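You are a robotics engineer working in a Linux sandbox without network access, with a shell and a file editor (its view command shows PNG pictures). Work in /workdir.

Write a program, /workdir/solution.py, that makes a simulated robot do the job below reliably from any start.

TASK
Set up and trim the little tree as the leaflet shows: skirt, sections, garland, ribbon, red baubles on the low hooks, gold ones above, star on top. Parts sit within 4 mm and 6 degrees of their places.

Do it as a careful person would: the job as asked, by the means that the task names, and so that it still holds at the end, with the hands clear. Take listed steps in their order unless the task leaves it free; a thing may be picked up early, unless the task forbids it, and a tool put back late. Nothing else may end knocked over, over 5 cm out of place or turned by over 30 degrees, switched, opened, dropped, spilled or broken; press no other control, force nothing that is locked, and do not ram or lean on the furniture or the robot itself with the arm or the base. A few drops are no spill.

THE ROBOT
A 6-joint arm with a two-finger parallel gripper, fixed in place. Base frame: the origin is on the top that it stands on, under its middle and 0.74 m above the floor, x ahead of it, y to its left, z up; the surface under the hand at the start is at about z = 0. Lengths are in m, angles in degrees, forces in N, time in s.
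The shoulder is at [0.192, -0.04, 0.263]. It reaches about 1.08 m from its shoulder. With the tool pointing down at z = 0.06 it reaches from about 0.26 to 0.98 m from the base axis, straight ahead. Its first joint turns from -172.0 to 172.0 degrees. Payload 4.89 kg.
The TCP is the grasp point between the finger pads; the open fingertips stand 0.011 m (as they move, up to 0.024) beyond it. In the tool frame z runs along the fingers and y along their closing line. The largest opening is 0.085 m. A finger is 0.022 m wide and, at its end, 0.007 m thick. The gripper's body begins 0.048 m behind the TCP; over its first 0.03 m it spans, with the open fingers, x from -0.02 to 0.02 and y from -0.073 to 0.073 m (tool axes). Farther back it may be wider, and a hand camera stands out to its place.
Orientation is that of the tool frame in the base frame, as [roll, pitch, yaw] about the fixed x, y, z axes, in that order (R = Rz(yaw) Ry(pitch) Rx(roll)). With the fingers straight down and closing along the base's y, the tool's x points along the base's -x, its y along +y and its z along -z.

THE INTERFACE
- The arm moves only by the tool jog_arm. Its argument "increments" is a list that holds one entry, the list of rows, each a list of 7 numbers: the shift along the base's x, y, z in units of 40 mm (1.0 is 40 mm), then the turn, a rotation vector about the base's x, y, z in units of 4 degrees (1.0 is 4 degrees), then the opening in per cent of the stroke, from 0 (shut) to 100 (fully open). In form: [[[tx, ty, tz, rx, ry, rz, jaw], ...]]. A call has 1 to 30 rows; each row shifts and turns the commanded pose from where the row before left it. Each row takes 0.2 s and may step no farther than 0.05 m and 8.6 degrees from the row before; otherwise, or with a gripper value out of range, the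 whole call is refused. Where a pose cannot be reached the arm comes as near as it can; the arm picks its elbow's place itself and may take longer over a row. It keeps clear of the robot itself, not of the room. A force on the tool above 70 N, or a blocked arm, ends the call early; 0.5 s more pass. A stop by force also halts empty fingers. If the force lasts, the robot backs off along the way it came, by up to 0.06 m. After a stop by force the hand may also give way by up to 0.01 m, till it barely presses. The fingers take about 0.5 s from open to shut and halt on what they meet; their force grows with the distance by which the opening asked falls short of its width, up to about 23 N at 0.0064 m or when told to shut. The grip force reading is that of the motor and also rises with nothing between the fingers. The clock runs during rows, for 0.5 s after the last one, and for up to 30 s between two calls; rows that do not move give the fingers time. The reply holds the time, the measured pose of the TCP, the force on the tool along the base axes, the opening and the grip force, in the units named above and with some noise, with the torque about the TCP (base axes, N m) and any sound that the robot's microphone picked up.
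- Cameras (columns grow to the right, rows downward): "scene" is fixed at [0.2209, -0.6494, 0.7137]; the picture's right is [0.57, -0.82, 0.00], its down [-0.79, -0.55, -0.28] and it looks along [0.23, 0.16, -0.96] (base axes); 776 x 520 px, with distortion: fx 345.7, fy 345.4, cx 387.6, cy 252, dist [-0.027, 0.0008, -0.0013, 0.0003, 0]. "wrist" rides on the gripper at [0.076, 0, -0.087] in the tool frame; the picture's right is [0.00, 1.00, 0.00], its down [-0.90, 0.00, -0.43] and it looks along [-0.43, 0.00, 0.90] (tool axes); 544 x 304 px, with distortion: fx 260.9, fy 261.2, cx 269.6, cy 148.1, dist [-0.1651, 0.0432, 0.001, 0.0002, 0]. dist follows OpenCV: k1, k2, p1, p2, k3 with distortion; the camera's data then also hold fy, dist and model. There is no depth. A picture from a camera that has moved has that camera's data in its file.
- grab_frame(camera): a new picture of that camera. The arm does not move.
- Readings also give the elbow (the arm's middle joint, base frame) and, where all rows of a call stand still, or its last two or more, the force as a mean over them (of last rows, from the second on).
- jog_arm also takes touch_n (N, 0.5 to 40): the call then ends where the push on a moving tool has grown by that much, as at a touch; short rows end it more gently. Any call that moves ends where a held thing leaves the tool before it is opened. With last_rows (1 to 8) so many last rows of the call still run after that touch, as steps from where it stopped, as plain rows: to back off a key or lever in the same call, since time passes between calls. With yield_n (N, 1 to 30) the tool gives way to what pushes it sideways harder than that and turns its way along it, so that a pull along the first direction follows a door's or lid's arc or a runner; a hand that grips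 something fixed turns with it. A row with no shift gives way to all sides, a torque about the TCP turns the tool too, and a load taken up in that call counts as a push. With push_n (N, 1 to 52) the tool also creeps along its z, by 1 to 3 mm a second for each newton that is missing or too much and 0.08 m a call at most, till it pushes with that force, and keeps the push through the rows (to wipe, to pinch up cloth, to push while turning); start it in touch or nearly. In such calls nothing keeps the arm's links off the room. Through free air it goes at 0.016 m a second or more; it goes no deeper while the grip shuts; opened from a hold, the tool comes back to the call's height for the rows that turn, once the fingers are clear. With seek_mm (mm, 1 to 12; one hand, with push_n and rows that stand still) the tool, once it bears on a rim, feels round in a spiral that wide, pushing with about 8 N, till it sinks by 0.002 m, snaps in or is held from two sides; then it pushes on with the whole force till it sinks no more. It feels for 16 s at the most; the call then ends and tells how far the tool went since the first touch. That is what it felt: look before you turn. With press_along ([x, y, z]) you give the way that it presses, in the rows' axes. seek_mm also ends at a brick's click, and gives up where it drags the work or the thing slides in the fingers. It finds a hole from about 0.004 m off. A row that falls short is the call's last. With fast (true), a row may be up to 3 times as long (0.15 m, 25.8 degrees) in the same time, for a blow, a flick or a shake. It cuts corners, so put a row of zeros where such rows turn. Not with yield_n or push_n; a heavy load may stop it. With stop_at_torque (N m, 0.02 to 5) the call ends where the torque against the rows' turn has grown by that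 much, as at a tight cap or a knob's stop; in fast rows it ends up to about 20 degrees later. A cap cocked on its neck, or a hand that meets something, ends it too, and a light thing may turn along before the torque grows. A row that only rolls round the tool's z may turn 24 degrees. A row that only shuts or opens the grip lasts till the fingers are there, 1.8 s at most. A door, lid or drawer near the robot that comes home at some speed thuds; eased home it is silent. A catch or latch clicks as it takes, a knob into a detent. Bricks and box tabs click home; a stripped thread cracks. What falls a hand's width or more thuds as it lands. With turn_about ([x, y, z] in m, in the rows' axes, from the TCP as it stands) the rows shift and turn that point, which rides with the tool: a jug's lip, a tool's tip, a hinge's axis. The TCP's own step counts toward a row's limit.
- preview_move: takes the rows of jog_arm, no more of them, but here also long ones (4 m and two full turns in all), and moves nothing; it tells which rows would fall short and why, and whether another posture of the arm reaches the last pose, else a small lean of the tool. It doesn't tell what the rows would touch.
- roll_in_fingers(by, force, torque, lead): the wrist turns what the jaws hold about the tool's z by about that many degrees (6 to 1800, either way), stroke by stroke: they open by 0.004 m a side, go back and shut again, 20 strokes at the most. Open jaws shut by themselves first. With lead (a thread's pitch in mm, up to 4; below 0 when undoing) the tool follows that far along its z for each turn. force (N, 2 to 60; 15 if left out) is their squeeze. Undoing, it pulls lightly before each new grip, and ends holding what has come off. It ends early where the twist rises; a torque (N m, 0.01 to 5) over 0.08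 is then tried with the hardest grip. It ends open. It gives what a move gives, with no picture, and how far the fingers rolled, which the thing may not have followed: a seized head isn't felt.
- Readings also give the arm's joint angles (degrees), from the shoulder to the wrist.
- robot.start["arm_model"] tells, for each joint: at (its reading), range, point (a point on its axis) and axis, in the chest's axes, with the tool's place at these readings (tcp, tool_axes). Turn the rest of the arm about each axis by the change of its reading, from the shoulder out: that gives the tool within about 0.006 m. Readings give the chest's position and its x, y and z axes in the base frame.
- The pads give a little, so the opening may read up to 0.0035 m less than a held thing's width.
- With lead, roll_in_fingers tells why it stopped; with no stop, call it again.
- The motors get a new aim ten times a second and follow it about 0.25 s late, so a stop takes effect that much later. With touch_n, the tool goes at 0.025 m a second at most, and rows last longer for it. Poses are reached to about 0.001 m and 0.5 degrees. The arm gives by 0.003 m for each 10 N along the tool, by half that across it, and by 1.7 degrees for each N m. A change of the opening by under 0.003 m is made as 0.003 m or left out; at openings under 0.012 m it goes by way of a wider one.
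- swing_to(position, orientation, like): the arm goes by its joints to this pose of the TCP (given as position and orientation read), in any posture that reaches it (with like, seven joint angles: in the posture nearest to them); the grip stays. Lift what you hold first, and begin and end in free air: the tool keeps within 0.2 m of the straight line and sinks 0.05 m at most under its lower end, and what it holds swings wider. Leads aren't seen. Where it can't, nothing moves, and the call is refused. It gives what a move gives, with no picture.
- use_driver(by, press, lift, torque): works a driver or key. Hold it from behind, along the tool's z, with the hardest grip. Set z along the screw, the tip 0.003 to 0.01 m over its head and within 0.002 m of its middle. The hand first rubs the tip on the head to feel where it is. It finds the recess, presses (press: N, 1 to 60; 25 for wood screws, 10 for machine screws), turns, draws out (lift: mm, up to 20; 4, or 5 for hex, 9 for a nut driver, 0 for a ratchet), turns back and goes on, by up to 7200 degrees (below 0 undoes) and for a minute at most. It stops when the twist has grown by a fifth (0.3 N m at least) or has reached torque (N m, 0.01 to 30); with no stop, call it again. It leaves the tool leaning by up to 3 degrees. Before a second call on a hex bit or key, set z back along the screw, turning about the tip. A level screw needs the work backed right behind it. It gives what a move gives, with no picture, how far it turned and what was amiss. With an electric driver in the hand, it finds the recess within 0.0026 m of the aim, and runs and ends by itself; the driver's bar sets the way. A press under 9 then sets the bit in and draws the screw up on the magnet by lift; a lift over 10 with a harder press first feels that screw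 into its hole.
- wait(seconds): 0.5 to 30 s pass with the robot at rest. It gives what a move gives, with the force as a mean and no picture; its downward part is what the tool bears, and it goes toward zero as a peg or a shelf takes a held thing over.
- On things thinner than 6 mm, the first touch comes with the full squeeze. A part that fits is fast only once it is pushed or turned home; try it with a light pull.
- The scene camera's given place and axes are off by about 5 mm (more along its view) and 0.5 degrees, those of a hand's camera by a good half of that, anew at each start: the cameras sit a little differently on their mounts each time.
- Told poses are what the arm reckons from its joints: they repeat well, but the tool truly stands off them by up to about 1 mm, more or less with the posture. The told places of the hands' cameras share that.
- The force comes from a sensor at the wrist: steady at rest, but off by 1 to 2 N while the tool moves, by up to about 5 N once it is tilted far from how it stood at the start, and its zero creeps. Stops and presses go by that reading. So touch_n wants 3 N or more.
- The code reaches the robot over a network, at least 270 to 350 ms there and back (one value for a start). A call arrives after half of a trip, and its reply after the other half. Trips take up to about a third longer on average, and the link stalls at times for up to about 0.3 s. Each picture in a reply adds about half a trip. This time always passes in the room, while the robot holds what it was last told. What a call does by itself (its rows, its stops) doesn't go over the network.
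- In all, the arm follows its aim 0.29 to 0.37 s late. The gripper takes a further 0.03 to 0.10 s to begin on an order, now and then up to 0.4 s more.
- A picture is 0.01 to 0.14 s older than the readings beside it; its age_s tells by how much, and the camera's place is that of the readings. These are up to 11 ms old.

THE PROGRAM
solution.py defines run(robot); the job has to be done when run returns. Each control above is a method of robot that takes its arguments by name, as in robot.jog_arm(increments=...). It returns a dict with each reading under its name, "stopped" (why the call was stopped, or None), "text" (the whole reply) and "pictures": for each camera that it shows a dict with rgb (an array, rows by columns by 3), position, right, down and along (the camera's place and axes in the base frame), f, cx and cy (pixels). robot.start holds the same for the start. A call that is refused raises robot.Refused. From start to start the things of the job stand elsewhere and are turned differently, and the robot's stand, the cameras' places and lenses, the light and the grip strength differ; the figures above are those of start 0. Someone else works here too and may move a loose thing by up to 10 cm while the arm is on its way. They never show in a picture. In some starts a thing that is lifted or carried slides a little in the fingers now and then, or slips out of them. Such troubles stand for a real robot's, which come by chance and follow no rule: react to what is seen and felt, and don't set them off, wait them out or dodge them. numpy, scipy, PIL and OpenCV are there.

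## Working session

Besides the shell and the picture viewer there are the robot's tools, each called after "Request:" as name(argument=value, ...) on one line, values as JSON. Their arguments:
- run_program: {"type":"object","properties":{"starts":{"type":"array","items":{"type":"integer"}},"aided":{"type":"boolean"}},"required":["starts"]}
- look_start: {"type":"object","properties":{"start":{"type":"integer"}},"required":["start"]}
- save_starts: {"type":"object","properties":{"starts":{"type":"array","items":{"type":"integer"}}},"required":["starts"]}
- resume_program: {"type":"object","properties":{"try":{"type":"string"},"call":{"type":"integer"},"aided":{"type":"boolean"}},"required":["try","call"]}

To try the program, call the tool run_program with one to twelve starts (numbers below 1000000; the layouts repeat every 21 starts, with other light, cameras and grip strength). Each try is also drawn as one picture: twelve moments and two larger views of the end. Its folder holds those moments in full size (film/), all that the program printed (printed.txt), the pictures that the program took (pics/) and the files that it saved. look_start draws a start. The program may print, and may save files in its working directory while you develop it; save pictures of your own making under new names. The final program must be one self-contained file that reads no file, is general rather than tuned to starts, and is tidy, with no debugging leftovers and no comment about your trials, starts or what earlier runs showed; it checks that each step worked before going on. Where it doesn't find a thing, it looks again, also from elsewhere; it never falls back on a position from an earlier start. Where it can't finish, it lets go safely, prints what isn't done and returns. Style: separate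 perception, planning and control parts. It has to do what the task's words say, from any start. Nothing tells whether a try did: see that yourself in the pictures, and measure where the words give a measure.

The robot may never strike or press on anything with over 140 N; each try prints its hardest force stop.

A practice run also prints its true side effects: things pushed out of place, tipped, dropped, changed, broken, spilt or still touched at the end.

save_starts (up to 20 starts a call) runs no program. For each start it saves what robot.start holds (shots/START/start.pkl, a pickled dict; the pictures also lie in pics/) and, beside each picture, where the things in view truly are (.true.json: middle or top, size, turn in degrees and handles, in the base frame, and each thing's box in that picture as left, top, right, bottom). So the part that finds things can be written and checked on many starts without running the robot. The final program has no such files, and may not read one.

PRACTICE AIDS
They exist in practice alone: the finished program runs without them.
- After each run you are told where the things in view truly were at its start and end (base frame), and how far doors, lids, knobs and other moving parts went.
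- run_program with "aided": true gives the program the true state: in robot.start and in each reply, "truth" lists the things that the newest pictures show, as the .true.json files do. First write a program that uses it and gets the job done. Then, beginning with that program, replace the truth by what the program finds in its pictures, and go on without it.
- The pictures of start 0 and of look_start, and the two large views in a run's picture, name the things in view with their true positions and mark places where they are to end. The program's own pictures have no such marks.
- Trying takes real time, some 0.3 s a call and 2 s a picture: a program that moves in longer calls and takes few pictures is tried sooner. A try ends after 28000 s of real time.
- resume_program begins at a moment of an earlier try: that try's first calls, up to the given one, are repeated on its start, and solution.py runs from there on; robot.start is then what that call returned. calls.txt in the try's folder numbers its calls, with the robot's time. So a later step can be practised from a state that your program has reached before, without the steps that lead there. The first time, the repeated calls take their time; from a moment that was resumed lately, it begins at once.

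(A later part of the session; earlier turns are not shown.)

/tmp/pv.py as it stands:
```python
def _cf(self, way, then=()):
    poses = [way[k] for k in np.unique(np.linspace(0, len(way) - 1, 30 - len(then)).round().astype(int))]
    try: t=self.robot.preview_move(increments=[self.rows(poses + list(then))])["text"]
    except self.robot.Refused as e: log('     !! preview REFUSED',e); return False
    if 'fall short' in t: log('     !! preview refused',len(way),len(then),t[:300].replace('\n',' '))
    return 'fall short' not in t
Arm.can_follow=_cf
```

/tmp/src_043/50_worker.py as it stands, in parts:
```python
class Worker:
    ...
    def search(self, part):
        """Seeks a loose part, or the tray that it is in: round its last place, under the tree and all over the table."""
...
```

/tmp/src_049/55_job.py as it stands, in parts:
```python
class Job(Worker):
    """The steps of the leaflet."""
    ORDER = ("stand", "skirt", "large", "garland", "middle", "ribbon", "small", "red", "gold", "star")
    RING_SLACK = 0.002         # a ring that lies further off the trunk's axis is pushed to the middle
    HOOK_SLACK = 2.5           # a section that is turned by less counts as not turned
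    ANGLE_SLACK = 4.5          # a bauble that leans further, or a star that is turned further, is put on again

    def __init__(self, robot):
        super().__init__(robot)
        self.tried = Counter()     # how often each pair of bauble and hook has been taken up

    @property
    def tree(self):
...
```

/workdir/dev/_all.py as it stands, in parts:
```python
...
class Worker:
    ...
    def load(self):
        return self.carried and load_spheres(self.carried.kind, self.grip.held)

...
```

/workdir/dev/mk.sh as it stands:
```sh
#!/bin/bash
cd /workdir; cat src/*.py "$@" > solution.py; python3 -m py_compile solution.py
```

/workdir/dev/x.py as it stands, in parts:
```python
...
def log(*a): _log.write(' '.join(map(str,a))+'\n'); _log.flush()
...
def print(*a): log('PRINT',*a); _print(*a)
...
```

Request:
run_program(starts=[147,148,149,150,151,152,153,154,155,156,160], aided=true)

```text
start 147: the program ran to its end; ended at 1084 s after 486 calls; force stops 0; side effects: none; picture: runs/055_start147/film.png
truly, at the start (base frame, m): little tree stand middle [0.369, -0.496, 0.047], turned 82.0 degrees; mini red bauble middle [0.247, -0.433, 0.034], turned 110.0 degrees; mini red bauble middle [0.232, -0.39, 0.034], turned 110.0 degrees; large tree section middle [0.298, -0.888, 0.047], turned 93.0 degrees; mini red bauble middle [0.216, -0.346, 0.034], turned 110.0 degrees; mini red bauble middle [0.2, -0.303, 0.034], turned 110.0 degrees; small tree section middle [0.47, -0.042, 0.05], turned 102.0 degrees; mini gold bauble middle [0.204, -0.449, 0.034], turned 110.0 degrees; mini gold bauble middle [0.188, -0.405, 0.034], turned 110.0 degrees; wired bead garland middle [0.204, -0.636, 0.005], turned 84.0 degrees; mini gold bauble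 middle [0.173, -0.362, 0.034], turned 110.0 degrees; mini gold bauble middle [0.157, -0.319, 0.034], turned 110.0 degrees; middle tree section middle [0.419, -0.277, 0.044], turned 91.0 degrees; wired ribbon hoop middle [0.302, -0.06, 0.009], turned 53.0 degrees; star topper middle [0.161, -0.264, 0.049], turned 110.0 degrees; little tree skirt middle [0.388, -0.665, 0.022], turned 84.0 degrees
truly, at the end (base frame, m): mini red bauble middle [0.309, -0.392, 0.051], turned 30.0 degrees; mini red bauble middle [0.473, -0.435, 0.051], turned -60.0 degrees; large tree section middle [0.369, -0.496, 0.117], turned 120.0 degrees; mini red bauble middle [0.43, -0.6, 0.051], turned 30.0 degrees; mini red bauble middle [0.265, -0.556, 0.051], turned -60.0 degrees; small tree section middle [0.369, -0.496, 0.262], turned 98.0 degrees; mini gold bauble middle [0.321, -0.413, 0.125], turned 30.0 degrees; mini gold bauble middle [0.416, -0.578, 0.125], turned -150.0 degrees; wired bead garland middle [0.371, -0.496, 0.11], turned 128.0 degrees; mini gold bauble middle [0.452, -0.448, 0.125], turned 120.0 degrees; mini gold bauble middle [0.286, -0.543, 0.125], turned -61.0 degrees; middle tree section middle [0.369, -0.496, 0.188], turned 120.0 degrees; wired ribbon hoop middle [0.371, -0.495, 0.184], turned -157.0 degrees; star topper middle [0.369, -0.496, 0.333], turned 31.0 degrees; little tree skirt middle [0.369, -0.495, 0.023], turned 87.0 degrees
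The tree is set up and trimmed.

start 148: the program ran to its end; ended at 1034 s after 458 calls; force stops 0; side effects: none; picture: runs/055_start148/film.png
truly, at the start (base frame, m): little tree stand middle [0.313, -0.498, 0.047], turned 68.0 degrees; mini red bauble middle [0.255, -0.327, 0.034], turned 88.0 degrees; mini red bauble middle [0.257, -0.281, 0.034], turned 88.0 degrees; large tree section middle [0.303, -0.911, 0.047], turned 99.0 degrees; mini red bauble middle [0.259, -0.235, 0.034], turned 88.0 degrees; mini red bauble middle [0.26, -0.189, 0.034], turned 88.0 degrees; small tree section middle [0.456, -0.054, 0.05], turned 88.0 degrees; mini gold bauble middle [0.209, -0.325, 0.034], turned 88.0 degrees; mini gold bauble middle [0.211, -0.279, 0.034], turned 88.0 degrees; wired bead garland middle [0.231, -0.66, 0.005], turned 91.0 degrees; mini gold bauble middle [0.213, -0.233, 0.034], turned 88.0 degrees; mini gold bauble middle [0.214, -0.187, 0.034], turned 88.0 degrees; middle tree section middle [0.429, -0.266, 0.044], turned 90.0 degrees; wired ribbon hoop middle [0.293, -0.023, 0.009], turned 82.0 degrees; star topper middle [0.239, -0.138, 0.049], turned 88.0 degrees; little tree skirt middle [0.408, -0.669, 0.022], turned 91.0 degrees
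truly, at the end (base frame, m): mini red bauble middle [0.236, -0.405, 0.051], turned -140.0 degrees; large tree section middle [0.313, -0.498, 0.117], turned 130.0 degrees; mini red bauble middle [0.405, -0.42, 0.051], turned 130.0 degrees; mini red bauble middle [0.391, -0.59, 0.051], turned 40.0 degrees; small tree section middle [0.313, -0.498, 0.262], turned 93.0 degrees; mini gold bauble middle [0.252, -0.424, 0.125], turned -140.0 degrees; mini gold bauble middle [0.375, -0.571, 0.125], turned 38.0 degrees; wired bead garland middle [0.314, -0.497, 0.109], turned -34.0 degrees; mini gold bauble middle [0.24, -0.559, 0.125], turned -50.0 degrees; mini gold bauble middle [0.387, -0.437, 0.125], turned 130.0 degrees; middle tree section middle [0.313, -0.498, 0.188], turned 130.0 degrees; wired ribbon hoop middle [0.313, -0.499, 0.184], turned 137.0 degrees; star topper middle [0.313, -0.498, 0.333], turned 40.0 degrees; little tree skirt middle [0.312, -0.498, 0.023], turned 84.0 degrees; bauble holder middle [0.235, -0.242, 0.014], turned 88.0 degrees
The tree is set up and trimmed.

start 149: the program ran to its end; ended at 1321 s after 581 calls; force stops 0; side effects: none; picture: runs/055_start149/film.png
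truly, at the start (base frame, m): little tree stand middle [0.313, -0.489, 0.047], turned 90.0 degrees; mini red bauble middle [0.213, -0.383, 0.034], turned 89.0 degrees; mini red bauble middle [0.214, -0.337, 0.034], turned 89.0 degrees; large tree section middle [0.304, -0.887, 0.047], turned 93.0 degrees; mini red bauble middle [0.215, -0.291, 0.034], turned 89.0 degrees; mini red bauble middle [0.216, -0.245, 0.034], turned 89.0 degrees; small tree section middle [0.474, -0.066, 0.05], turned 96.0 degrees; mini gold bauble middle [0.167, -0.382, 0.034], turned 89.0 degrees; mini gold bauble middle [0.168, -0.336, 0.034], turned 89.0 degrees; wired bead garland middle [0.205, -0.665, 0.005], turned 90.0 degrees; mini gold bauble middle [0.169, -0.29, 0.034], turned 89.0 degrees; mini gold bauble middle [0.17, -0.244, 0.034], turned 89.0 degrees; middle tree section middle [0.388, -0.286, 0.044], turned 82.0 degrees; wired ribbon hoop middle [0.225, -0.013, 0.009], turned 56.0 degrees; star topper middle [0.194, -0.195, 0.049], turned 89.0 degrees; little tree skirt middle [0.432, -0.662, 0.022], turned 97.0 degrees
truly, at the end (base frame, m): mini red bauble middle [0.192, -0.491, 0.051], turned 90.0 degrees; mini red bauble middle [0.314, -0.61, 0.051], turned 1.0 degrees; large tree section middle [0.313, -0.49, 0.117], turned 90.0 degrees; mini red bauble middle [0.433, -0.489, 0.051], turned 89.0 degrees; mini red bauble middle [0.311, -0.369, 0.051], turned -180.0 degrees; small tree section middle [0.313, -0.489, 0.262], turned 99.0 degrees; mini gold bauble middle [0.314, -0.585, 0.125], turned 176.0 degrees; mini gold bauble middle [0.313, -0.394, 0.125], turned -179.0 degrees; wired bead garland middle [0.314, -0.49, 0.109], turned 91.0 degrees; mini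 gold bauble middle [0.218, -0.49, 0.125], turned -90.0 degrees; mini gold bauble middle [0.409, -0.489, 0.125], turned 91.0 degrees; middle tree section middle [0.313, -0.489, 0.188], turned 90.0 degrees; wired ribbon hoop middle [0.312, -0.488, 0.184], turned 22.0 degrees; star topper middle [0.313, -0.489, 0.333], turned -90.0 degrees; little tree skirt middle [0.313, -0.49, 0.023], turned 100.0 degrees; bauble holder middle [0.192, -0.295, 0.014], turned 89.0 degrees
Trouble: the ribbon slipped out of the fingers.
Trouble: the gold bauble 1 slipped out of the fingers.
The tree is set up and trimmed.

start 150: the program ran to its end; ended at 1078 s after 500 calls; force stops 0; side effects: none; picture: runs/055_start150/film.png
truly, at the start (base frame, m): little tree stand middle [0.28, -0.55, 0.047], turned 74.0 degrees; mini red bauble middle [0.259, -0.376, 0.034], turned 105.0 degrees; mini red bauble middle [0.247, -0.332, 0.034], turned 105.0 degrees; large tree section middle [0.307, -0.966, 0.047], turned 100.0 degrees; mini red bauble middle [0.235, -0.288, 0.034], turned 105.0 degrees; mini red bauble middle [0.224, -0.243, 0.034], turned 105.0 degrees; small tree section middle [0.465, -0.082, 0.05], turned 108.0 degrees; mini gold bauble middle [0.214, -0.388, 0.034], turned 105.0 degrees; mini gold bauble middle [0.203, -0.344, 0.034], turned 105.0 degrees; wired bead garland middle [0.21, -0.717, 0.005], turned 92.0 degrees; mini gold bauble middle [0.191, -0.299, 0.034], turned 105.0 degrees; mini gold bauble middle [0.179, -0.255, 0.034], turned 105.0 degrees; middle tree section middle [0.433, -0.319, 0.044], turned 91.0 degrees; wired ribbon hoop middle [0.296, -0.082, 0.009], turned 82.0 degrees; star topper middle [0.189, -0.201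, 0.049], turned 105.0 degrees; little tree skirt middle [0.435, -0.725, 0.022], turned 90.0 degrees
truly, at the end (base frame, m): mini red bauble middle [0.401, -0.549, 0.051], turned 90.0 degrees; mini red bauble middle [0.16, -0.55, 0.051], turned -89.0 degrees; large tree section middle [0.281, -0.55, 0.117], turned 90.0 degrees; mini red bauble middle [0.281, -0.67, 0.051], turned 0.0 degrees; mini red bauble middle [0.28, -0.43, 0.051], turned -180.0 degrees; small tree section middle [0.28, -0.55, 0.262], turned 98.0 degrees; mini gold bauble middle [0.185, -0.551, 0.125], turned 91.0 degrees; mini gold bauble middle [0.281, -0.646, 0.125], turned 0.0 degrees; wired bead garland middle [0.278, -0.551, 0.11], turned -148.0 degrees; mini gold bauble middle [0.376, -0.549, 0.125], turned 90.0 degrees; mini gold bauble middle [0.28, -0.455, 0.125], turned 179.0 degrees; middle tree section middle [0.281, -0.55, 0.188], turned 90.0 degrees; wired ribbon hoop middle [0.279, -0.551, 0.184], turned -97.0 degrees; star topper middle [0.281, -0.55, 0.333], turned -94.0 degrees; little tree skirt middle [0.279, -0.549, 0.023], turned 88.0 degrees; bauble holder middle [0.214, -0.299, 0.014], turned 105.0 degrees
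Trouble: the skirt is not where it was.
The tree is set up and trimmed.

start 151: the program ran to its end; ended at 1052 s after 463 calls; force stops 0; side effects: none; picture: runs/055_start151/film.png
truly, at the start (base frame, m): little tree stand middle [0.373, -0.485, 0.047], turned 88.0 degrees; mini red bauble middle [0.187, -0.36, 0.034], turned 68.0 degrees; mini red bauble middle [0.205, -0.317, 0.034], turned 68.0 degrees; large tree section middle [0.324, -0.922, 0.047], turned 113.0 degrees; mini red bauble middle [0.222, -0.275, 0.034], turned 68.0 degrees; mini red bauble middle [0.24, -0.232, 0.034], turned 68.0 degrees; small tree section middle [0.456, -0.065, 0.05], turned 93.0 degrees; mini gold bauble middle [0.145, -0.343, 0.034], turned 68.0 degrees; mini gold bauble middle [0.162, -0.3, 0.034], turned 68.0 degrees; wired bead garland middle [0.217, -0.651, 0.005], turned 93.0 degrees; mini gold bauble middle [0.18, -0.257, 0.034], turned 68.0 degrees; mini gold bauble middle [0.197, -0.215, 0.034], turned 68.0 degrees; middle tree section middle [0.432, -0.27, 0.044], turned 92.0 degrees; wired ribbon hoop middle [0.303, -0.048, 0.009], turned 94.0 degrees; star topper middle [0.237, -0.177, 0.049], turned 68.0 degrees; little tree skirt middle [0.422, -0.641, 0.022], turned 90.0 degrees
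truly, at the end (base frame, m): little tree stand middle [0.373, -0.485, 0.047], turned 88.0 degrees; mini red bauble middle [0.485, -0.53, 0.051], turned 70.0 degrees; mini red bauble middle [0.328, -0.597, 0.051], turned -22.0 degrees; large tree section middle [0.373, -0.485, 0.117], turned 68.0 degrees; mini red bauble middle [0.417, -0.373, 0.051], turned 158.0 degrees; mini red bauble middle [0.261, -0.441, 0.051], turned -111.0 degrees; small tree section middle [0.372, -0.485, 0.262], turned 75.0 degrees; mini gold bauble middle [0.286, -0.446, 0.125], turned -115.0 degrees; mini gold bauble middle [0.334, -0.573, 0.125], turned -24.0 degrees; wired bead garland middle [0.373, -0.486, 0.11], turned 86.0 degrees; mini gold bauble middle [0.46, -0.524, 0.125], turned 66.0 degrees; mini gold bauble middle [0.412, -0.398, 0.125], turned 157.0 degrees; middle tree section middle [0.372, -0.486, 0.188], turned 66.0 degrees; wired ribbon hoop middle [0.373, -0.485, 0.184], turned -156.0 degrees; star topper middle [0.373, -0.485, 0.333], turned 159.0 degrees; little tree skirt middle [0.373, -0.486, 0.023], turned 83.0 degrees
The tree is set up and trimmed.

start 152: the program ran to its end; ended at 1157 s after 509 calls; force stops 0; side effects: none; picture: runs/055_start152/film.png
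truly, at the start (base frame, m): little tree stand middle [0.333, -0.499, 0.047], turned 120.0 degrees; mini red bauble middle [0.265, -0.37, 0.034], turned 98.0 degrees; mini red bauble middle [0.259, -0.324, 0.034], turned 98.0 degrees; large tree section middle [0.305, -0.907, 0.047], turned 74.0 degrees; mini red bauble middle [0.252, -0.279, 0.034], turned 98.0 degrees; mini red bauble middle [0.246, -0.233, 0.034], turned 98.0 degrees; small tree section middle [0.448, -0.071, 0.05], turned 92.0 degrees; mini gold bauble middle [0.219, -0.376, 0.034], turned 98.0 degrees; mini gold bauble middle [0.213, -0.33, 0.034], turned 98.0 degrees; wired bead garland middle [0.21, -0.665, 0.005], turned 90.0 degrees; mini gold bauble middle [0.207, -0.285, 0.034], turned 98.0 degrees; mini gold bauble middle [0.201, -0.239, 0.034], turned 98.0 degrees; middle tree section middle [0.432, -0.281, 0.044], turned 87.0 degrees; wired ribbon hoop middle [0.22, -0.042, 0.009], turned 98.0 degrees; star topper middle [0.217, -0.187, 0.049], turned 98.0 degrees; little tree skirt middle [0.435, -0.675, 0.022], turned 90.0 degrees
truly, at the end (base frame, m): mini red bauble middle [0.213, -0.498, 0.051], turned 89.0 degrees; mini red bauble middle [0.454, -0.5, 0.051], turned 88.0 degrees; large tree section middle [0.333, -0.499, 0.117], turned 89.0 degrees; mini red bauble middle [0.334, -0.378, 0.051], turned 178.0 degrees; small tree section middle [0.333, -0.499, 0.262], turned 98.0 degrees; mini gold bauble middle [0.428, -0.503, 0.125], turned -92.0 degrees; mini gold bauble middle [0.337, -0.403, 0.125], turned 178.0 degrees; wired bead garland middle [0.334, -0.499, 0.109], turned 105.0 degrees; mini gold bauble middle [0.238, -0.495, 0.125], turned -93.0 degrees;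 middle tree section middle [0.333, -0.499, 0.188], turned 88.0 degrees; wired ribbon hoop middle [0.334, -0.5, 0.184], turned -154.0 degrees; star topper middle [0.333, -0.499, 0.333], turned 0.0 degrees; little tree skirt middle [0.333, -0.5, 0.023], turned 90.0 degrees
The tree is set up and trimmed.

start 153: the program ran to its end; ended at 1116 s after 498 calls; force stops 0; side effects: none; picture: runs/055_start153/film.png
truly, at the start (base frame, m): little tree stand middle [0.376, -0.493, 0.047], turned 108.0 degrees; mini red bauble middle [0.193, -0.439, 0.034], turned 83.0 degrees; mini red bauble middle [0.199, -0.393, 0.034], turned 83.0 degrees; large tree section middle [0.278, -0.919, 0.047], turned 76.0 degrees; mini red bauble middle [0.205, -0.347, 0.034], turned 83.0 degrees; mini red bauble middle [0.211, -0.302, 0.034], turned 83.0 degrees; small tree section middle [0.461, -0.059, 0.05], turned 81.0 degrees; mini gold bauble middle [0.148, -0.433, 0.034], turned 83.0 degrees; mini gold bauble middle [0.154, -0.387, 0.034], turned 83.0 degrees; wired bead garland middle [0.207, -0.656, 0.005], turned 91.0 degrees; mini gold bauble middle [0.16, -0.341, 0.034], turned 83.0 degrees; mini gold bauble middle [0.165, -0.296, 0.034], turned 83.0 degrees; middle tree section middle [0.412, -0.275, 0.044], turned 95.0 degrees; wired ribbon hoop middle [0.239, -0.039, 0.009], turned 93.0 degrees; star topper middle [0.195, -0.249, 0.049], turned 83.0 degrees; little tree skirt middle [0.417, -0.667, 0.022], turned 86.0 degrees
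truly, at the end (base frame, m): mini red bauble middle [0.256, -0.493, 0.051], turned 90.0 degrees; mini red bauble middle [0.376, -0.614, 0.051], turned 2.0 degrees; large tree section middle [0.376, -0.494, 0.117], turned 90.0 degrees; mini red bauble middle [0.497, -0.494, 0.051], turned 90.0 degrees; mini red bauble middle [0.377, -0.373, 0.051], turned 179.0 degrees; small tree section middle [0.376, -0.494, 0.262], turned 85.0 degrees; mini gold bauble middle [0.374, -0.589, 0.125], turned 0.0 degrees; mini gold bauble middle [0.471, -0.495, 0.125], turned 89.0 degrees; wired bead garland middle [0.376, -0.493, 0.109], turned -45.0 degrees; mini gold bauble middle [0.28, -0.492, 0.125], turned -91.0 degrees; mini gold bauble middle [0.378, -0.398, 0.125], turned 179.0 degrees; middle tree section middle [0.376, -0.494, 0.188], turned 89.0 degrees; wired ribbon hoop middle [0.377, -0.493, 0.184], turned -44.0 degrees; star topper middle [0.376, -0.494, 0.333], turned -1.0 degrees; little tree skirt middle [0.376, -0.493, 0.023], turned 87.0 degrees
The tree is set up and trimmed.

start 154: the program ran to its end; ended at 1209 s after 533 calls; force stops 0; side effects: none; picture: runs/055_start154/film.png
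truly, at the start (base frame, m): little tree stand middle [0.361, -0.493, 0.047], turned 69.0 degrees; mini red bauble middle [0.143, -0.383, 0.034], turned 74.0 degrees; mini red bauble middle [0.156, -0.339, 0.034], turned 74.0 degrees; large tree section middle [0.326, -0.925, 0.047], turned 82.0 degrees; mini red bauble middle [0.169, -0.295, 0.034], turned 74.0 degrees; mini red bauble middle [0.181, -0.251, 0.034], turned 74.0 degrees; small tree section middle [0.464, -0.044, 0.05], turned 97.0 degrees; mini gold bauble middle [0.099, -0.37, 0.034], turned 74.0 degrees; mini gold bauble middle [0.112, -0.326, 0.034], turned 74.0 degrees; wired bead garland middle [0.233, -0.674, 0.005], turned 79.0 degrees; mini gold bauble middle [0.124, -0.282, 0.034], turned 74.0 degrees; mini gold bauble middle [0.137, -0.238, 0.034], turned 74.0 degrees; middle tree section middle [0.43, -0.285, 0.044], turned 87.0 degrees; wired ribbon hoop middle [0.303, -0.013, 0.009], turned 86.0 degrees; star topper middle [0.173, -0.196, 0.049], turned 74.0 degrees; little tree skirt middle [0.444, -0.668, 0.022], turned 85.0 degrees
truly, at the end (base frame, m): mini red bauble middle [0.361, -0.373, 0.051], turned -179.0 degrees; mini red bauble middle [0.481, -0.493, 0.051], turned 91.0 degrees; large tree section middle [0.361, -0.493, 0.117], turned 90.0 degrees; mini red bauble middle [0.241, -0.494, 0.051], turned -90.0 degrees; mini red bauble middle [0.361, -0.614, 0.051], turned 1.0 degrees; small tree section middle [0.36, -0.493, 0.262], turned 98.0 degrees; mini gold bauble middle [0.456, -0.494, 0.125], turned 89.0 degrees; mini gold bauble middle [0.36, -0.589, 0.125], turned 0.0 degrees; wired bead garland middle [0.361, -0.492, 0.11], turned 78.0 degrees; mini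 gold bauble middle [0.265, -0.493, 0.125], turned -90.0 degrees; mini gold bauble middle [0.361, -0.398, 0.125], turned 179.0 degrees; middle tree section middle [0.361, -0.493, 0.188], turned 90.0 degrees; wired ribbon hoop middle [0.362, -0.492, 0.184], turned 73.0 degrees; star topper middle [0.36, -0.494, 0.333], turned -179.0 degrees; little tree skirt middle [0.362, -0.493, 0.023], turned 79.0 degrees
Trouble: the ribbon slipped out of the fingers.
The tree is set up and trimmed.

start 155: the program ran to its end; ended at 1094 s after 503 calls; force stops 0; side effects: none; picture: runs/055_start155/film.png
truly, at the start (base frame, m): little tree stand middle [0.303, -0.505, 0.047], turned 80.0 degrees; mini red bauble middle [0.139, -0.387, 0.034], turned 66.0 degrees; mini red bauble middle [0.157, -0.345, 0.034], turned 66.0 degrees; large tree section middle [0.355, -0.887, 0.047], turned 95.0 degrees; mini red bauble middle [0.176, -0.302, 0.034], turned 66.0 degrees; mini red bauble middle [0.194, -0.26, 0.034], turned 66.0 degrees; small tree section middle [0.465, -0.054, 0.05], turned 93.0 degrees; mini gold bauble middle [0.097, -0.368, 0.034], turned 66.0 degrees; mini gold bauble middle [0.115, -0.326, 0.034], turned 66.0 degrees; wired bead garland middle [0.21, -0.665, 0.005], turned 90.0 degrees; mini gold bauble middle [0.133, -0.284, 0.034], turned 66.0 degrees; mini gold bauble middle [0.152, -0.242, 0.034], turned 66.0 degrees; middle tree section middle [0.381, -0.27, 0.044], turned 88.0 degrees; wired ribbon hoop middle [0.28, -0.069, 0.009], turned 73.0 degrees; star topper middle [0.193, -0.205, 0.049], turned 66.0 degrees; little tree skirt middle [0.435, -0.675, 0.022], turned 90.0 degrees
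truly, at the end (base frame, m): mini red bauble middle [0.184, -0.526, 0.051], turned -80.0 degrees; mini red bauble middle [0.422, -0.483, 0.051], turned 99.0 degrees; large tree section middle [0.303, -0.504, 0.117], turned 100.0 degrees; mini red bauble middle [0.324, -0.623, 0.051], turned 10.0 degrees; mini red bauble middle [0.282, -0.386, 0.051], turned -170.0 degrees; small tree section middle [0.302, -0.504, 0.262], turned 93.0 degrees; mini gold bauble middle [0.397, -0.489, 0.125], turned 100.0 degrees; mini gold bauble middle [0.208, -0.52, 0.125], turned -80.0 degrees; wired bead garland middle [0.302, -0.504, 0.109], turned 85.0 degrees; mini gold bauble middle [0.287, -0.411, 0.125], turned -170.0 degrees; mini gold bauble middle [0.318, -0.599, 0.125], turned 9.0 degrees; middle tree section middle [0.302, -0.504, 0.188], turned 100.0 degrees; wired ribbon hoop middle [0.304, -0.505, 0.184], turned -78.0 degrees; star topper middle [0.302, -0.504, 0.333], turned 101.0 degrees; little tree skirt middle [0.303, -0.506, 0.023], turned 95.0 degrees
Trouble: the fingers missed the skirt.
The tree is set up and trimmed.

start 156: the program ran to its end; ended at 1099 s after 476 calls; force stops 0; side effects: none; picture: runs/055_start156/film.png
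truly, at the start (base frame, m): little tree stand middle [0.292, -0.491, 0.047], turned 113.0 degrees; mini red bauble middle [0.21, -0.36, 0.034], turned 96.0 degrees; mini red bauble middle [0.206, -0.314, 0.034], turned 96.0 degrees; large tree section middle [0.297, -0.923, 0.047], turned 109.0 degrees; mini red bauble middle [0.201, -0.268, 0.034], turned 96.0 degrees; mini red bauble middle [0.196, -0.223, 0.034], turned 96.0 degrees; small tree section middle [0.449, -0.056, 0.05], turned 96.0 degrees; wired bead garland middle [0.222, -0.662, 0.005], turned 91.0 degrees; middle tree section middle [0.405, -0.272, 0.044], turned 86.0 degrees; wired ribbon hoop middle [0.187, -0.064, 0.009], turned 93.0 degrees; star topper middle [0.167, -0.175, 0.049], turned 96.0 degrees; little tree skirt middle [0.431, -0.671, 0.022], turned 89.0 degrees; bauble holder middle [0.178, -0.271, 0.014], turned 96.0 degrees
truly, at the end (base frame, m): mini red bauble middle [0.406, -0.45, 0.051], turned 110.0 degrees; large tree section middle [0.292, -0.491, 0.117], turned 110.0 degrees; mini red bauble middle [0.179, -0.533, 0.051], turned -69.0 degrees; mini red bauble middle [0.251, -0.378, 0.051], turned -160.0 degrees; small tree section middle [0.292, -0.491, 0.262], turned 103.0 degrees; mini gold bauble middle [0.203, -0.524, 0.125], turned 110.0 degrees; mini gold bauble middle [0.26, -0.401, 0.125], turned -160.0 degrees; wired bead garland middle [0.291, -0.49, 0.11], turned -82.0 degrees; mini gold bauble middle [0.382, -0.459, 0.125], turned 110.0 degrees; middle tree section middle [0.292, -0.491, 0.188], turned 110.0 degrees; wired ribbon hoop middle [0.292, -0.492, 0.184], turned -96.0 degrees; star topper middle [0.292, -0.491, 0.333], turned -70.0 degrees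; little tree skirt middle [0.294, -0.491, 0.023], turned 94.0 degrees; bauble holder middle [0.178, -0.271, 0.014], turned 96.0 degrees
The tree is set up and trimmed.

start 160: the program ran to its end; ended at 1360 s after 591 calls; force stops 0; side effects: none; picture: runs/055_start160/film.png
truly, at the start (base frame, m): little tree stand middle [0.281, -0.496, 0.047], turned 66.0 degrees; mini red bauble middle [0.196, -0.348, 0.034], turned 72.0 degrees; mini red bauble middle [0.21, -0.304, 0.034], turned 72.0 degrees; large tree section middle [0.37, -0.919, 0.047], turned 87.0 degrees; mini red bauble middle [0.224, -0.26, 0.034], turned 72.0 degrees; mini red bauble middle [0.238, -0.216, 0.034], turned 72.0 degrees; small tree section middle [0.459, -0.058, 0.05], turned 104.0 degrees; mini gold bauble middle [0.166, -0.29, 0.034], turned 72.0 degrees; wired bead garland middle [0.23, -0.681, 0.005], turned 81.0 degrees; mini gold bauble middle [0.18, -0.246, 0.034], turned 72.0 degrees; mini gold bauble middle [0.194, -0.202, 0.034], turned 72.0 degrees; middle tree section middle [0.431, -0.29, 0.044], turned 90.0 degrees; wired ribbon hoop middle [0.202, -0.036, 0.009], turned 65.0 degrees; star topper middle [0.231, -0.161, 0.049], turned 72.0 degrees; little tree skirt middle [0.435, -0.675, 0.022], turned 90.0 degrees
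truly, at the end (base frame, m): mini red bauble middle [0.451, -0.533, 0.051], turned 90.0 degrees; mini red bauble middle [0.331, -0.654, 0.051], turned 0.0 degrees; large tree section middle [0.331, -0.533, 0.117], turned 90.0 degrees; mini red bauble middle [0.331, -0.413, 0.051], turned -180.0 degrees; mini red bauble middle [0.211, -0.534, 0.051], turned -90.0 degrees; small tree section middle [0.331, -0.533, 0.262], turned 98.0 degrees; mini gold bauble middle [0.235, -0.534, 0.125], turned -90.0 degrees; mini gold bauble middle [0.332, -0.628, 0.125], turned 0.0 degrees; wired bead garland middle [0.331, -0.533, 0.11], turned 155.0 degrees; mini gold bauble middle [0.33, -0.438, 0.125], turned -180.0 degrees; mini gold bauble middle [0.426, -0.533, 0.125], turned 91.0 degrees; middle tree section middle [0.331, -0.533, 0.188], turned 90.0 degrees; wired ribbon hoop middle [0.331, -0.532, 0.184], turned -82.0 degrees; star topper middle [0.331, -0.533, 0.333], turned 1.0 degrees; little tree skirt middle [0.33, -0.534, 0.023], turned 87.0 degrees
Trouble: the red bauble 2 slipped out of the fingers.
The tree is set up and trimmed.
```

```bash
cd /workdir; python3 dev/fin.py 055 | cut -c1-200; grep -c "preview" runs/055_*/log.txt | tr '\n' ' '; grep -h "preview" runs/055_*/log.txt | cut -c1-200 | head
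```

```text
start147 ski 1/0 lar 0/0 gar 2/1 mid 0/0y0 rib 2/1 sma 0/0 sta 0/0y1 | baubles 8 [1. 1. 1.] t 1083.0 cpu 143 push 2 shift 0 lean 2
start148 ski 1/0 lar 0/0 gar 2/0 mid 0/0y0 rib 1/1 sma 0/0 sta 0/0y0 | baubles 8 [1. 1. 2.] t 1033.0 cpu 128 push 0 shift 0 lean 0
start149 ski 0/0 lar 0/0 gar 1/1 mid 1/0y0 rib 2/1 sma 1/0 sta 1/0y0 | baubles 8 [2. 2. 4.] t 1320.5 cpu 219 push 0 shift 1 lean 0
start150 ski 2/0 lar 0/0 gar 3/1 mid 0/0y0 rib 2/1 sma 1/0 sta 0/0y-4 | baubles 8 [1. 1. 1.] t 1077.5 cpu 148 push 0 shift 0 lean 0
start151 ski 1/0 lar 0/0 gar 1/0 mid 1/0y-2 rib 0/0 sma 1/0 sta 0/0y1 | baubles 8 [4. 2. 3.] t 1051.2 cpu 126 push 0 shift 0 lean 1
start152 ski 1/0 lar 0/0 gar 1/0 mid 0/0y-1 rib 1/1 sma 0/0 sta 0/0y1 | baubles 8 [2. 1. 2.] t 1155.9 cpu 134 push 4 shift 0 lean 0
start153 ski 1/0 lar 0/0 gar 1/0 mid 0/0y-1 rib 1/1 sma 0/0 sta 0/0y-1 | baubles 8 [2. 2. 2.] t 1115.4 cpu 143 push 3 shift 0 lean 4
start154 ski 1/0 lar 0/0 gar 1/0 mid 0/0y0 rib 1/1 sma 1/0 sta 1/0y1 | baubles 8 [1. 1. 1.] t 1208.2 cpu 163 push 1 shift 0 lean 3
start155 ski 2/0 lar 0/0 gar 1/0 mid 1/0y0 rib 1/1 sma 1/0 sta 1/0y1 | baubles 8 [2. 2. 1.] t 1093.7 cpu 148 push 1 shift 0 lean 2
start156 ski 2/0 lar 0/0 gar 2/1 mid 0/0y0 rib 1/0 sma 0/0 sta 0/0y0 | baubles 8 [1. 1. 1.] t 1098.4 cpu 162 push 0 shift 0 lean 0
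start160 ski 1/0 lar 0/0 gar 1/0 mid 0/0y0 rib 1/0 sma 0/0 sta 0/0y1 | baubles 8 [1. 1. 1.] t 1359.5 cpu 179 push 1 shift 1 lean 2
runs/055_start147/log.txt:0 runs/055_start148/log.txt:0 runs/055_start149/log.txt:0 runs/055_start150/log.txt:0 runs/055_start151/log.txt:0 runs/055_start152/log.txt:0 runs/055_start153/log.txt:0 runs/055_start154/log.txt:0 runs/055_start155/log.txt:0 runs/055_start156/log.txt:0 runs/055_start160/log.txt:0 
```

```bash
cd /workdir && cat > /tmp/t29.py <<'EOF'
import glob,re,pickle,numpy as np
w=lambda a:(a+45)%90-45
E=[]
for run in sorted(glob.glob('/workdir/runs/05[15]_*')):
    L=open(run+'/log.txt').read().split('\n'); seq=[]
    for i,l in enumerate(L):
        m=re.search(r'# (p\d+_star_align_hooks_measure_hooks)',l)
        if m:
            T={k:t for t in pickle.load(open(f'{run}/{m[1]}.pkl','rb'))['truth'] for k in ('large','middle') if k in t['name']}
            y=[float(re.search(r'yaw (\S+)',x)[1]) for x in L[i+1:i+6] if re.search(r'fix (middle|large) OK',x)][:2]
            if len(y)==2: seq.append('%.1f/%.1f'%(w(y[0]-y[1]),w(T['middle']['yaw']-T['large']['yaw']))); E.append(w(y[0]-y[1])-w(T['middle']['yaw']-T['large']['yaw']))
    print(run[-3:],seq)
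print(np.mean(E),np.std(E))
EOF
python3 /tmp/t29.py
```

```text
136 ['0.5/-1.0']
137 ['0.8/0.0']
138 ['0.5/0.0']
139 []
140 ['-0.5/-1.0']
141 ['0.6/0.0']
142 ['-0.1/-1.0']
143 ['-0.3/0.0']
144 ['0.5/0.0']
145 ['-0.9/0.0']
146 ['0.1/0.0']
147 ['-0.8/0.0']
148 ['-0.1/0.0']
149 ['0.0/0.0']
150 ['-0.1/0.0']
151 ['-2.5/-2.0', '-2.1/-2.0']
152 ['-2.0/-1.0']
153 ['-0.6/-1.0']
154 ['-0.9/0.0']
155 ['-0.6/0.0']
156 ['-0.2/0.0']
160 ['0.7/0.0']
0.045454545454545775 0.6555547773570898
```

```bash
cd /workdir && sed -i 's/HOOK_SLACK = 2.5/HOOK_SLACK = 1.8/' src/55_job.py && cat > /tmp/t30.py <<'EOF'
import glob,pickle,re,sys,numpy as np
for run in sorted(glob.glob(f'/workdir/runs/{sys.argv[1]}*')):
    L=open(run+'/log.txt').read().split('\n')
    for i,l in enumerate(L):
        m=re.match(r'NOTE slip at \[(.*?)\] from \[(.*?)\]',l)
        if not m: continue
        kind=[x for x in L[i:i+4] if 'PRINT' in x][0].split()[3]; p=np.array(m[1].split(),float); t=None
        for x in L[i+1:i+60]:
            q=re.search(r'# (p\d+\w+)',x)
            if q:
                T=[t for t in pickle.load(open(f'{run}/{q[1]}.pkl','rb'))['truth'] if kind in t['name'].split()]
                if kind in ('red','gold'): T=[t for t in T if t.get('tilt',0)>12]
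                if T: t=T[0]; break
        t0=[float(re.search(r' t (\S+)',x)[1]) for x in L[:i] if 'take_gauge' in x or 'close_on' in x][-1]; t1=float(re.search(r' t (\S+)',L[i-1])[1]) if ' t ' in L[i-1] else 0
        print(run[-3:],kind,'dt %.0f'%(t1-t0),'from',np.round(np.array(m[2].split(),float)[:2],2),'at',np.round(p,2),t and ('land',np.round(t['centre'],3),'d%.0f tilt %d'%(100*np.linalg.norm((t['centre']-p)[:2]),t.get('tilt',0))))
EOF
python3 /tmp/t30.py '05[15]'; python3 /tmp/t30.py 039
```

```text
139 skirt dt 3 from [ 0.43 -0.68] at [ 0.35 -0.61  0.18] ('land', array([ 0.391, -0.66 ,  0.022]), 'd7 tilt 0')
140 large dt 4 from [ 0.34 -0.91] at [ 0.33 -0.85  0.2 ] ('land', array([ 0.339, -0.9  ,  0.047]), 'd5 tilt 0')
140 small dt 4 from [ 0.46 -0.06] at [ 0.44 -0.32  0.28] ('land', array([ 0.454, -0.261,  0.05 ]), 'd6 tilt 0')
141 ribbon dt 11 from [ 0.26 -0.06] at [ 0.27 -0.1   0.05] ('land', array([ 0.261, -0.062,  0.009]), 'd4 tilt 0')
141 ribbon dt 5 from [ 0.26 -0.06] at [ 0.33 -0.1   0.18] ('land', array([0.309, 0.004, 0.009]), 'd10 tilt 0')
141 ribbon dt 11 from [0.31 0.  ] at [ 0.34 -0.02  0.05] ('land', array([0.313, 0.003, 0.009]), 'd4 tilt 0')
141 gold dt 4 from [ 0.15 -0.36] at [ 0.19 -0.42  0.1 ] ('land', array([ 0.258, -0.362,  0.01 ]), 'd9 tilt 108')
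144 gold dt 6 from [ 0.14 -0.44] at [ 0.13 -0.45  0.14] ('land', array([ 0.202, -0.495,  0.01 ]), 'd8 tilt 109')
144 gold dt 4 from [ 0.09 -0.31] at [ 0.21 -0.32  0.13] ('land', array([ 0.202, -0.495,  0.01 ]), 'd17 tilt 109')
144 gold dt -1155 from [ 0.45 -0.03] at [ 0.5  -0.03  0.04] ('land', array([ 0.514, -0.034,  0.01 ]), 'd1 tilt 109')
149 ribbon dt 8 from [ 0.22 -0.02] at [ 0.43 -0.37  0.36] ('land', array([ 0.449, -0.363,  0.009]), 'd2 tilt 0')
149 gold dt 10 from [ 0.17 -0.39] at [ 0.18 -0.39  0.06] ('land', array([ 0.226, -0.385,  0.016]), 'd4 tilt 107')
154 ribbon dt 4 from [ 0.3  -0.01] at [ 0.33 -0.11  0.17] ('land', array([ 0.29 , -0.042,  0.009]), 'd8 tilt 0')
160 red dt 18 from [ 0.21 -0.3 ] at [ 0.31 -0.76  0.12] ('land', array([ 0.327, -0.807,  0.01 ]), 'd5 tilt 105')
t62 star dt 3 from [ 0.22 -0.16] at [ 0.29 -0.24  0.15] ('land', array([ 0.303, -0.186,  0.008]), 'd5 tilt 94')
t63 middle dt 14 from [ 0.42 -0.28] at [ 0.42 -0.28  0.14] ('land', array([ 0.423, -0.292,  0.044]), 'd2 tilt 0')
t67 skirt dt 3 from [ 0.42 -0.64] at [ 0.36 -0.56  0.18] ('land', array([ 0.4  , -0.619,  0.022]), 'd7 tilt 0')
t70 large dt 3 from [ 0.32 -0.93] at [ 0.33 -0.84  0.2 ] ('land', array([ 0.325, -0.927,  0.047]), 'd9 tilt 0')
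t70 ribbon dt 3 from [ 0.3  -0.01] at [ 0.38 -0.09  0.13] ('land', array([ 0.315, -0.022,  0.009]), 'd9 tilt 0')
t70 red dt 12 from [ 0.15 -0.34] at [ 0.47 -0.56  0.06] ('land', array([ 0.534, -0.568,  0.01 ]), 'd7 tilt 109')
```

```bash
cd /workdir && dev/mk.sh dev/x.py /tmp/pv.py && rm -rf /tmp/src_055 && cp -r src /tmp/src_055 && df -h /workdir | tail -1 && du -sh runs
```

```text
/dev/vda        252G   16G   66G  19% /
14G	runs
```

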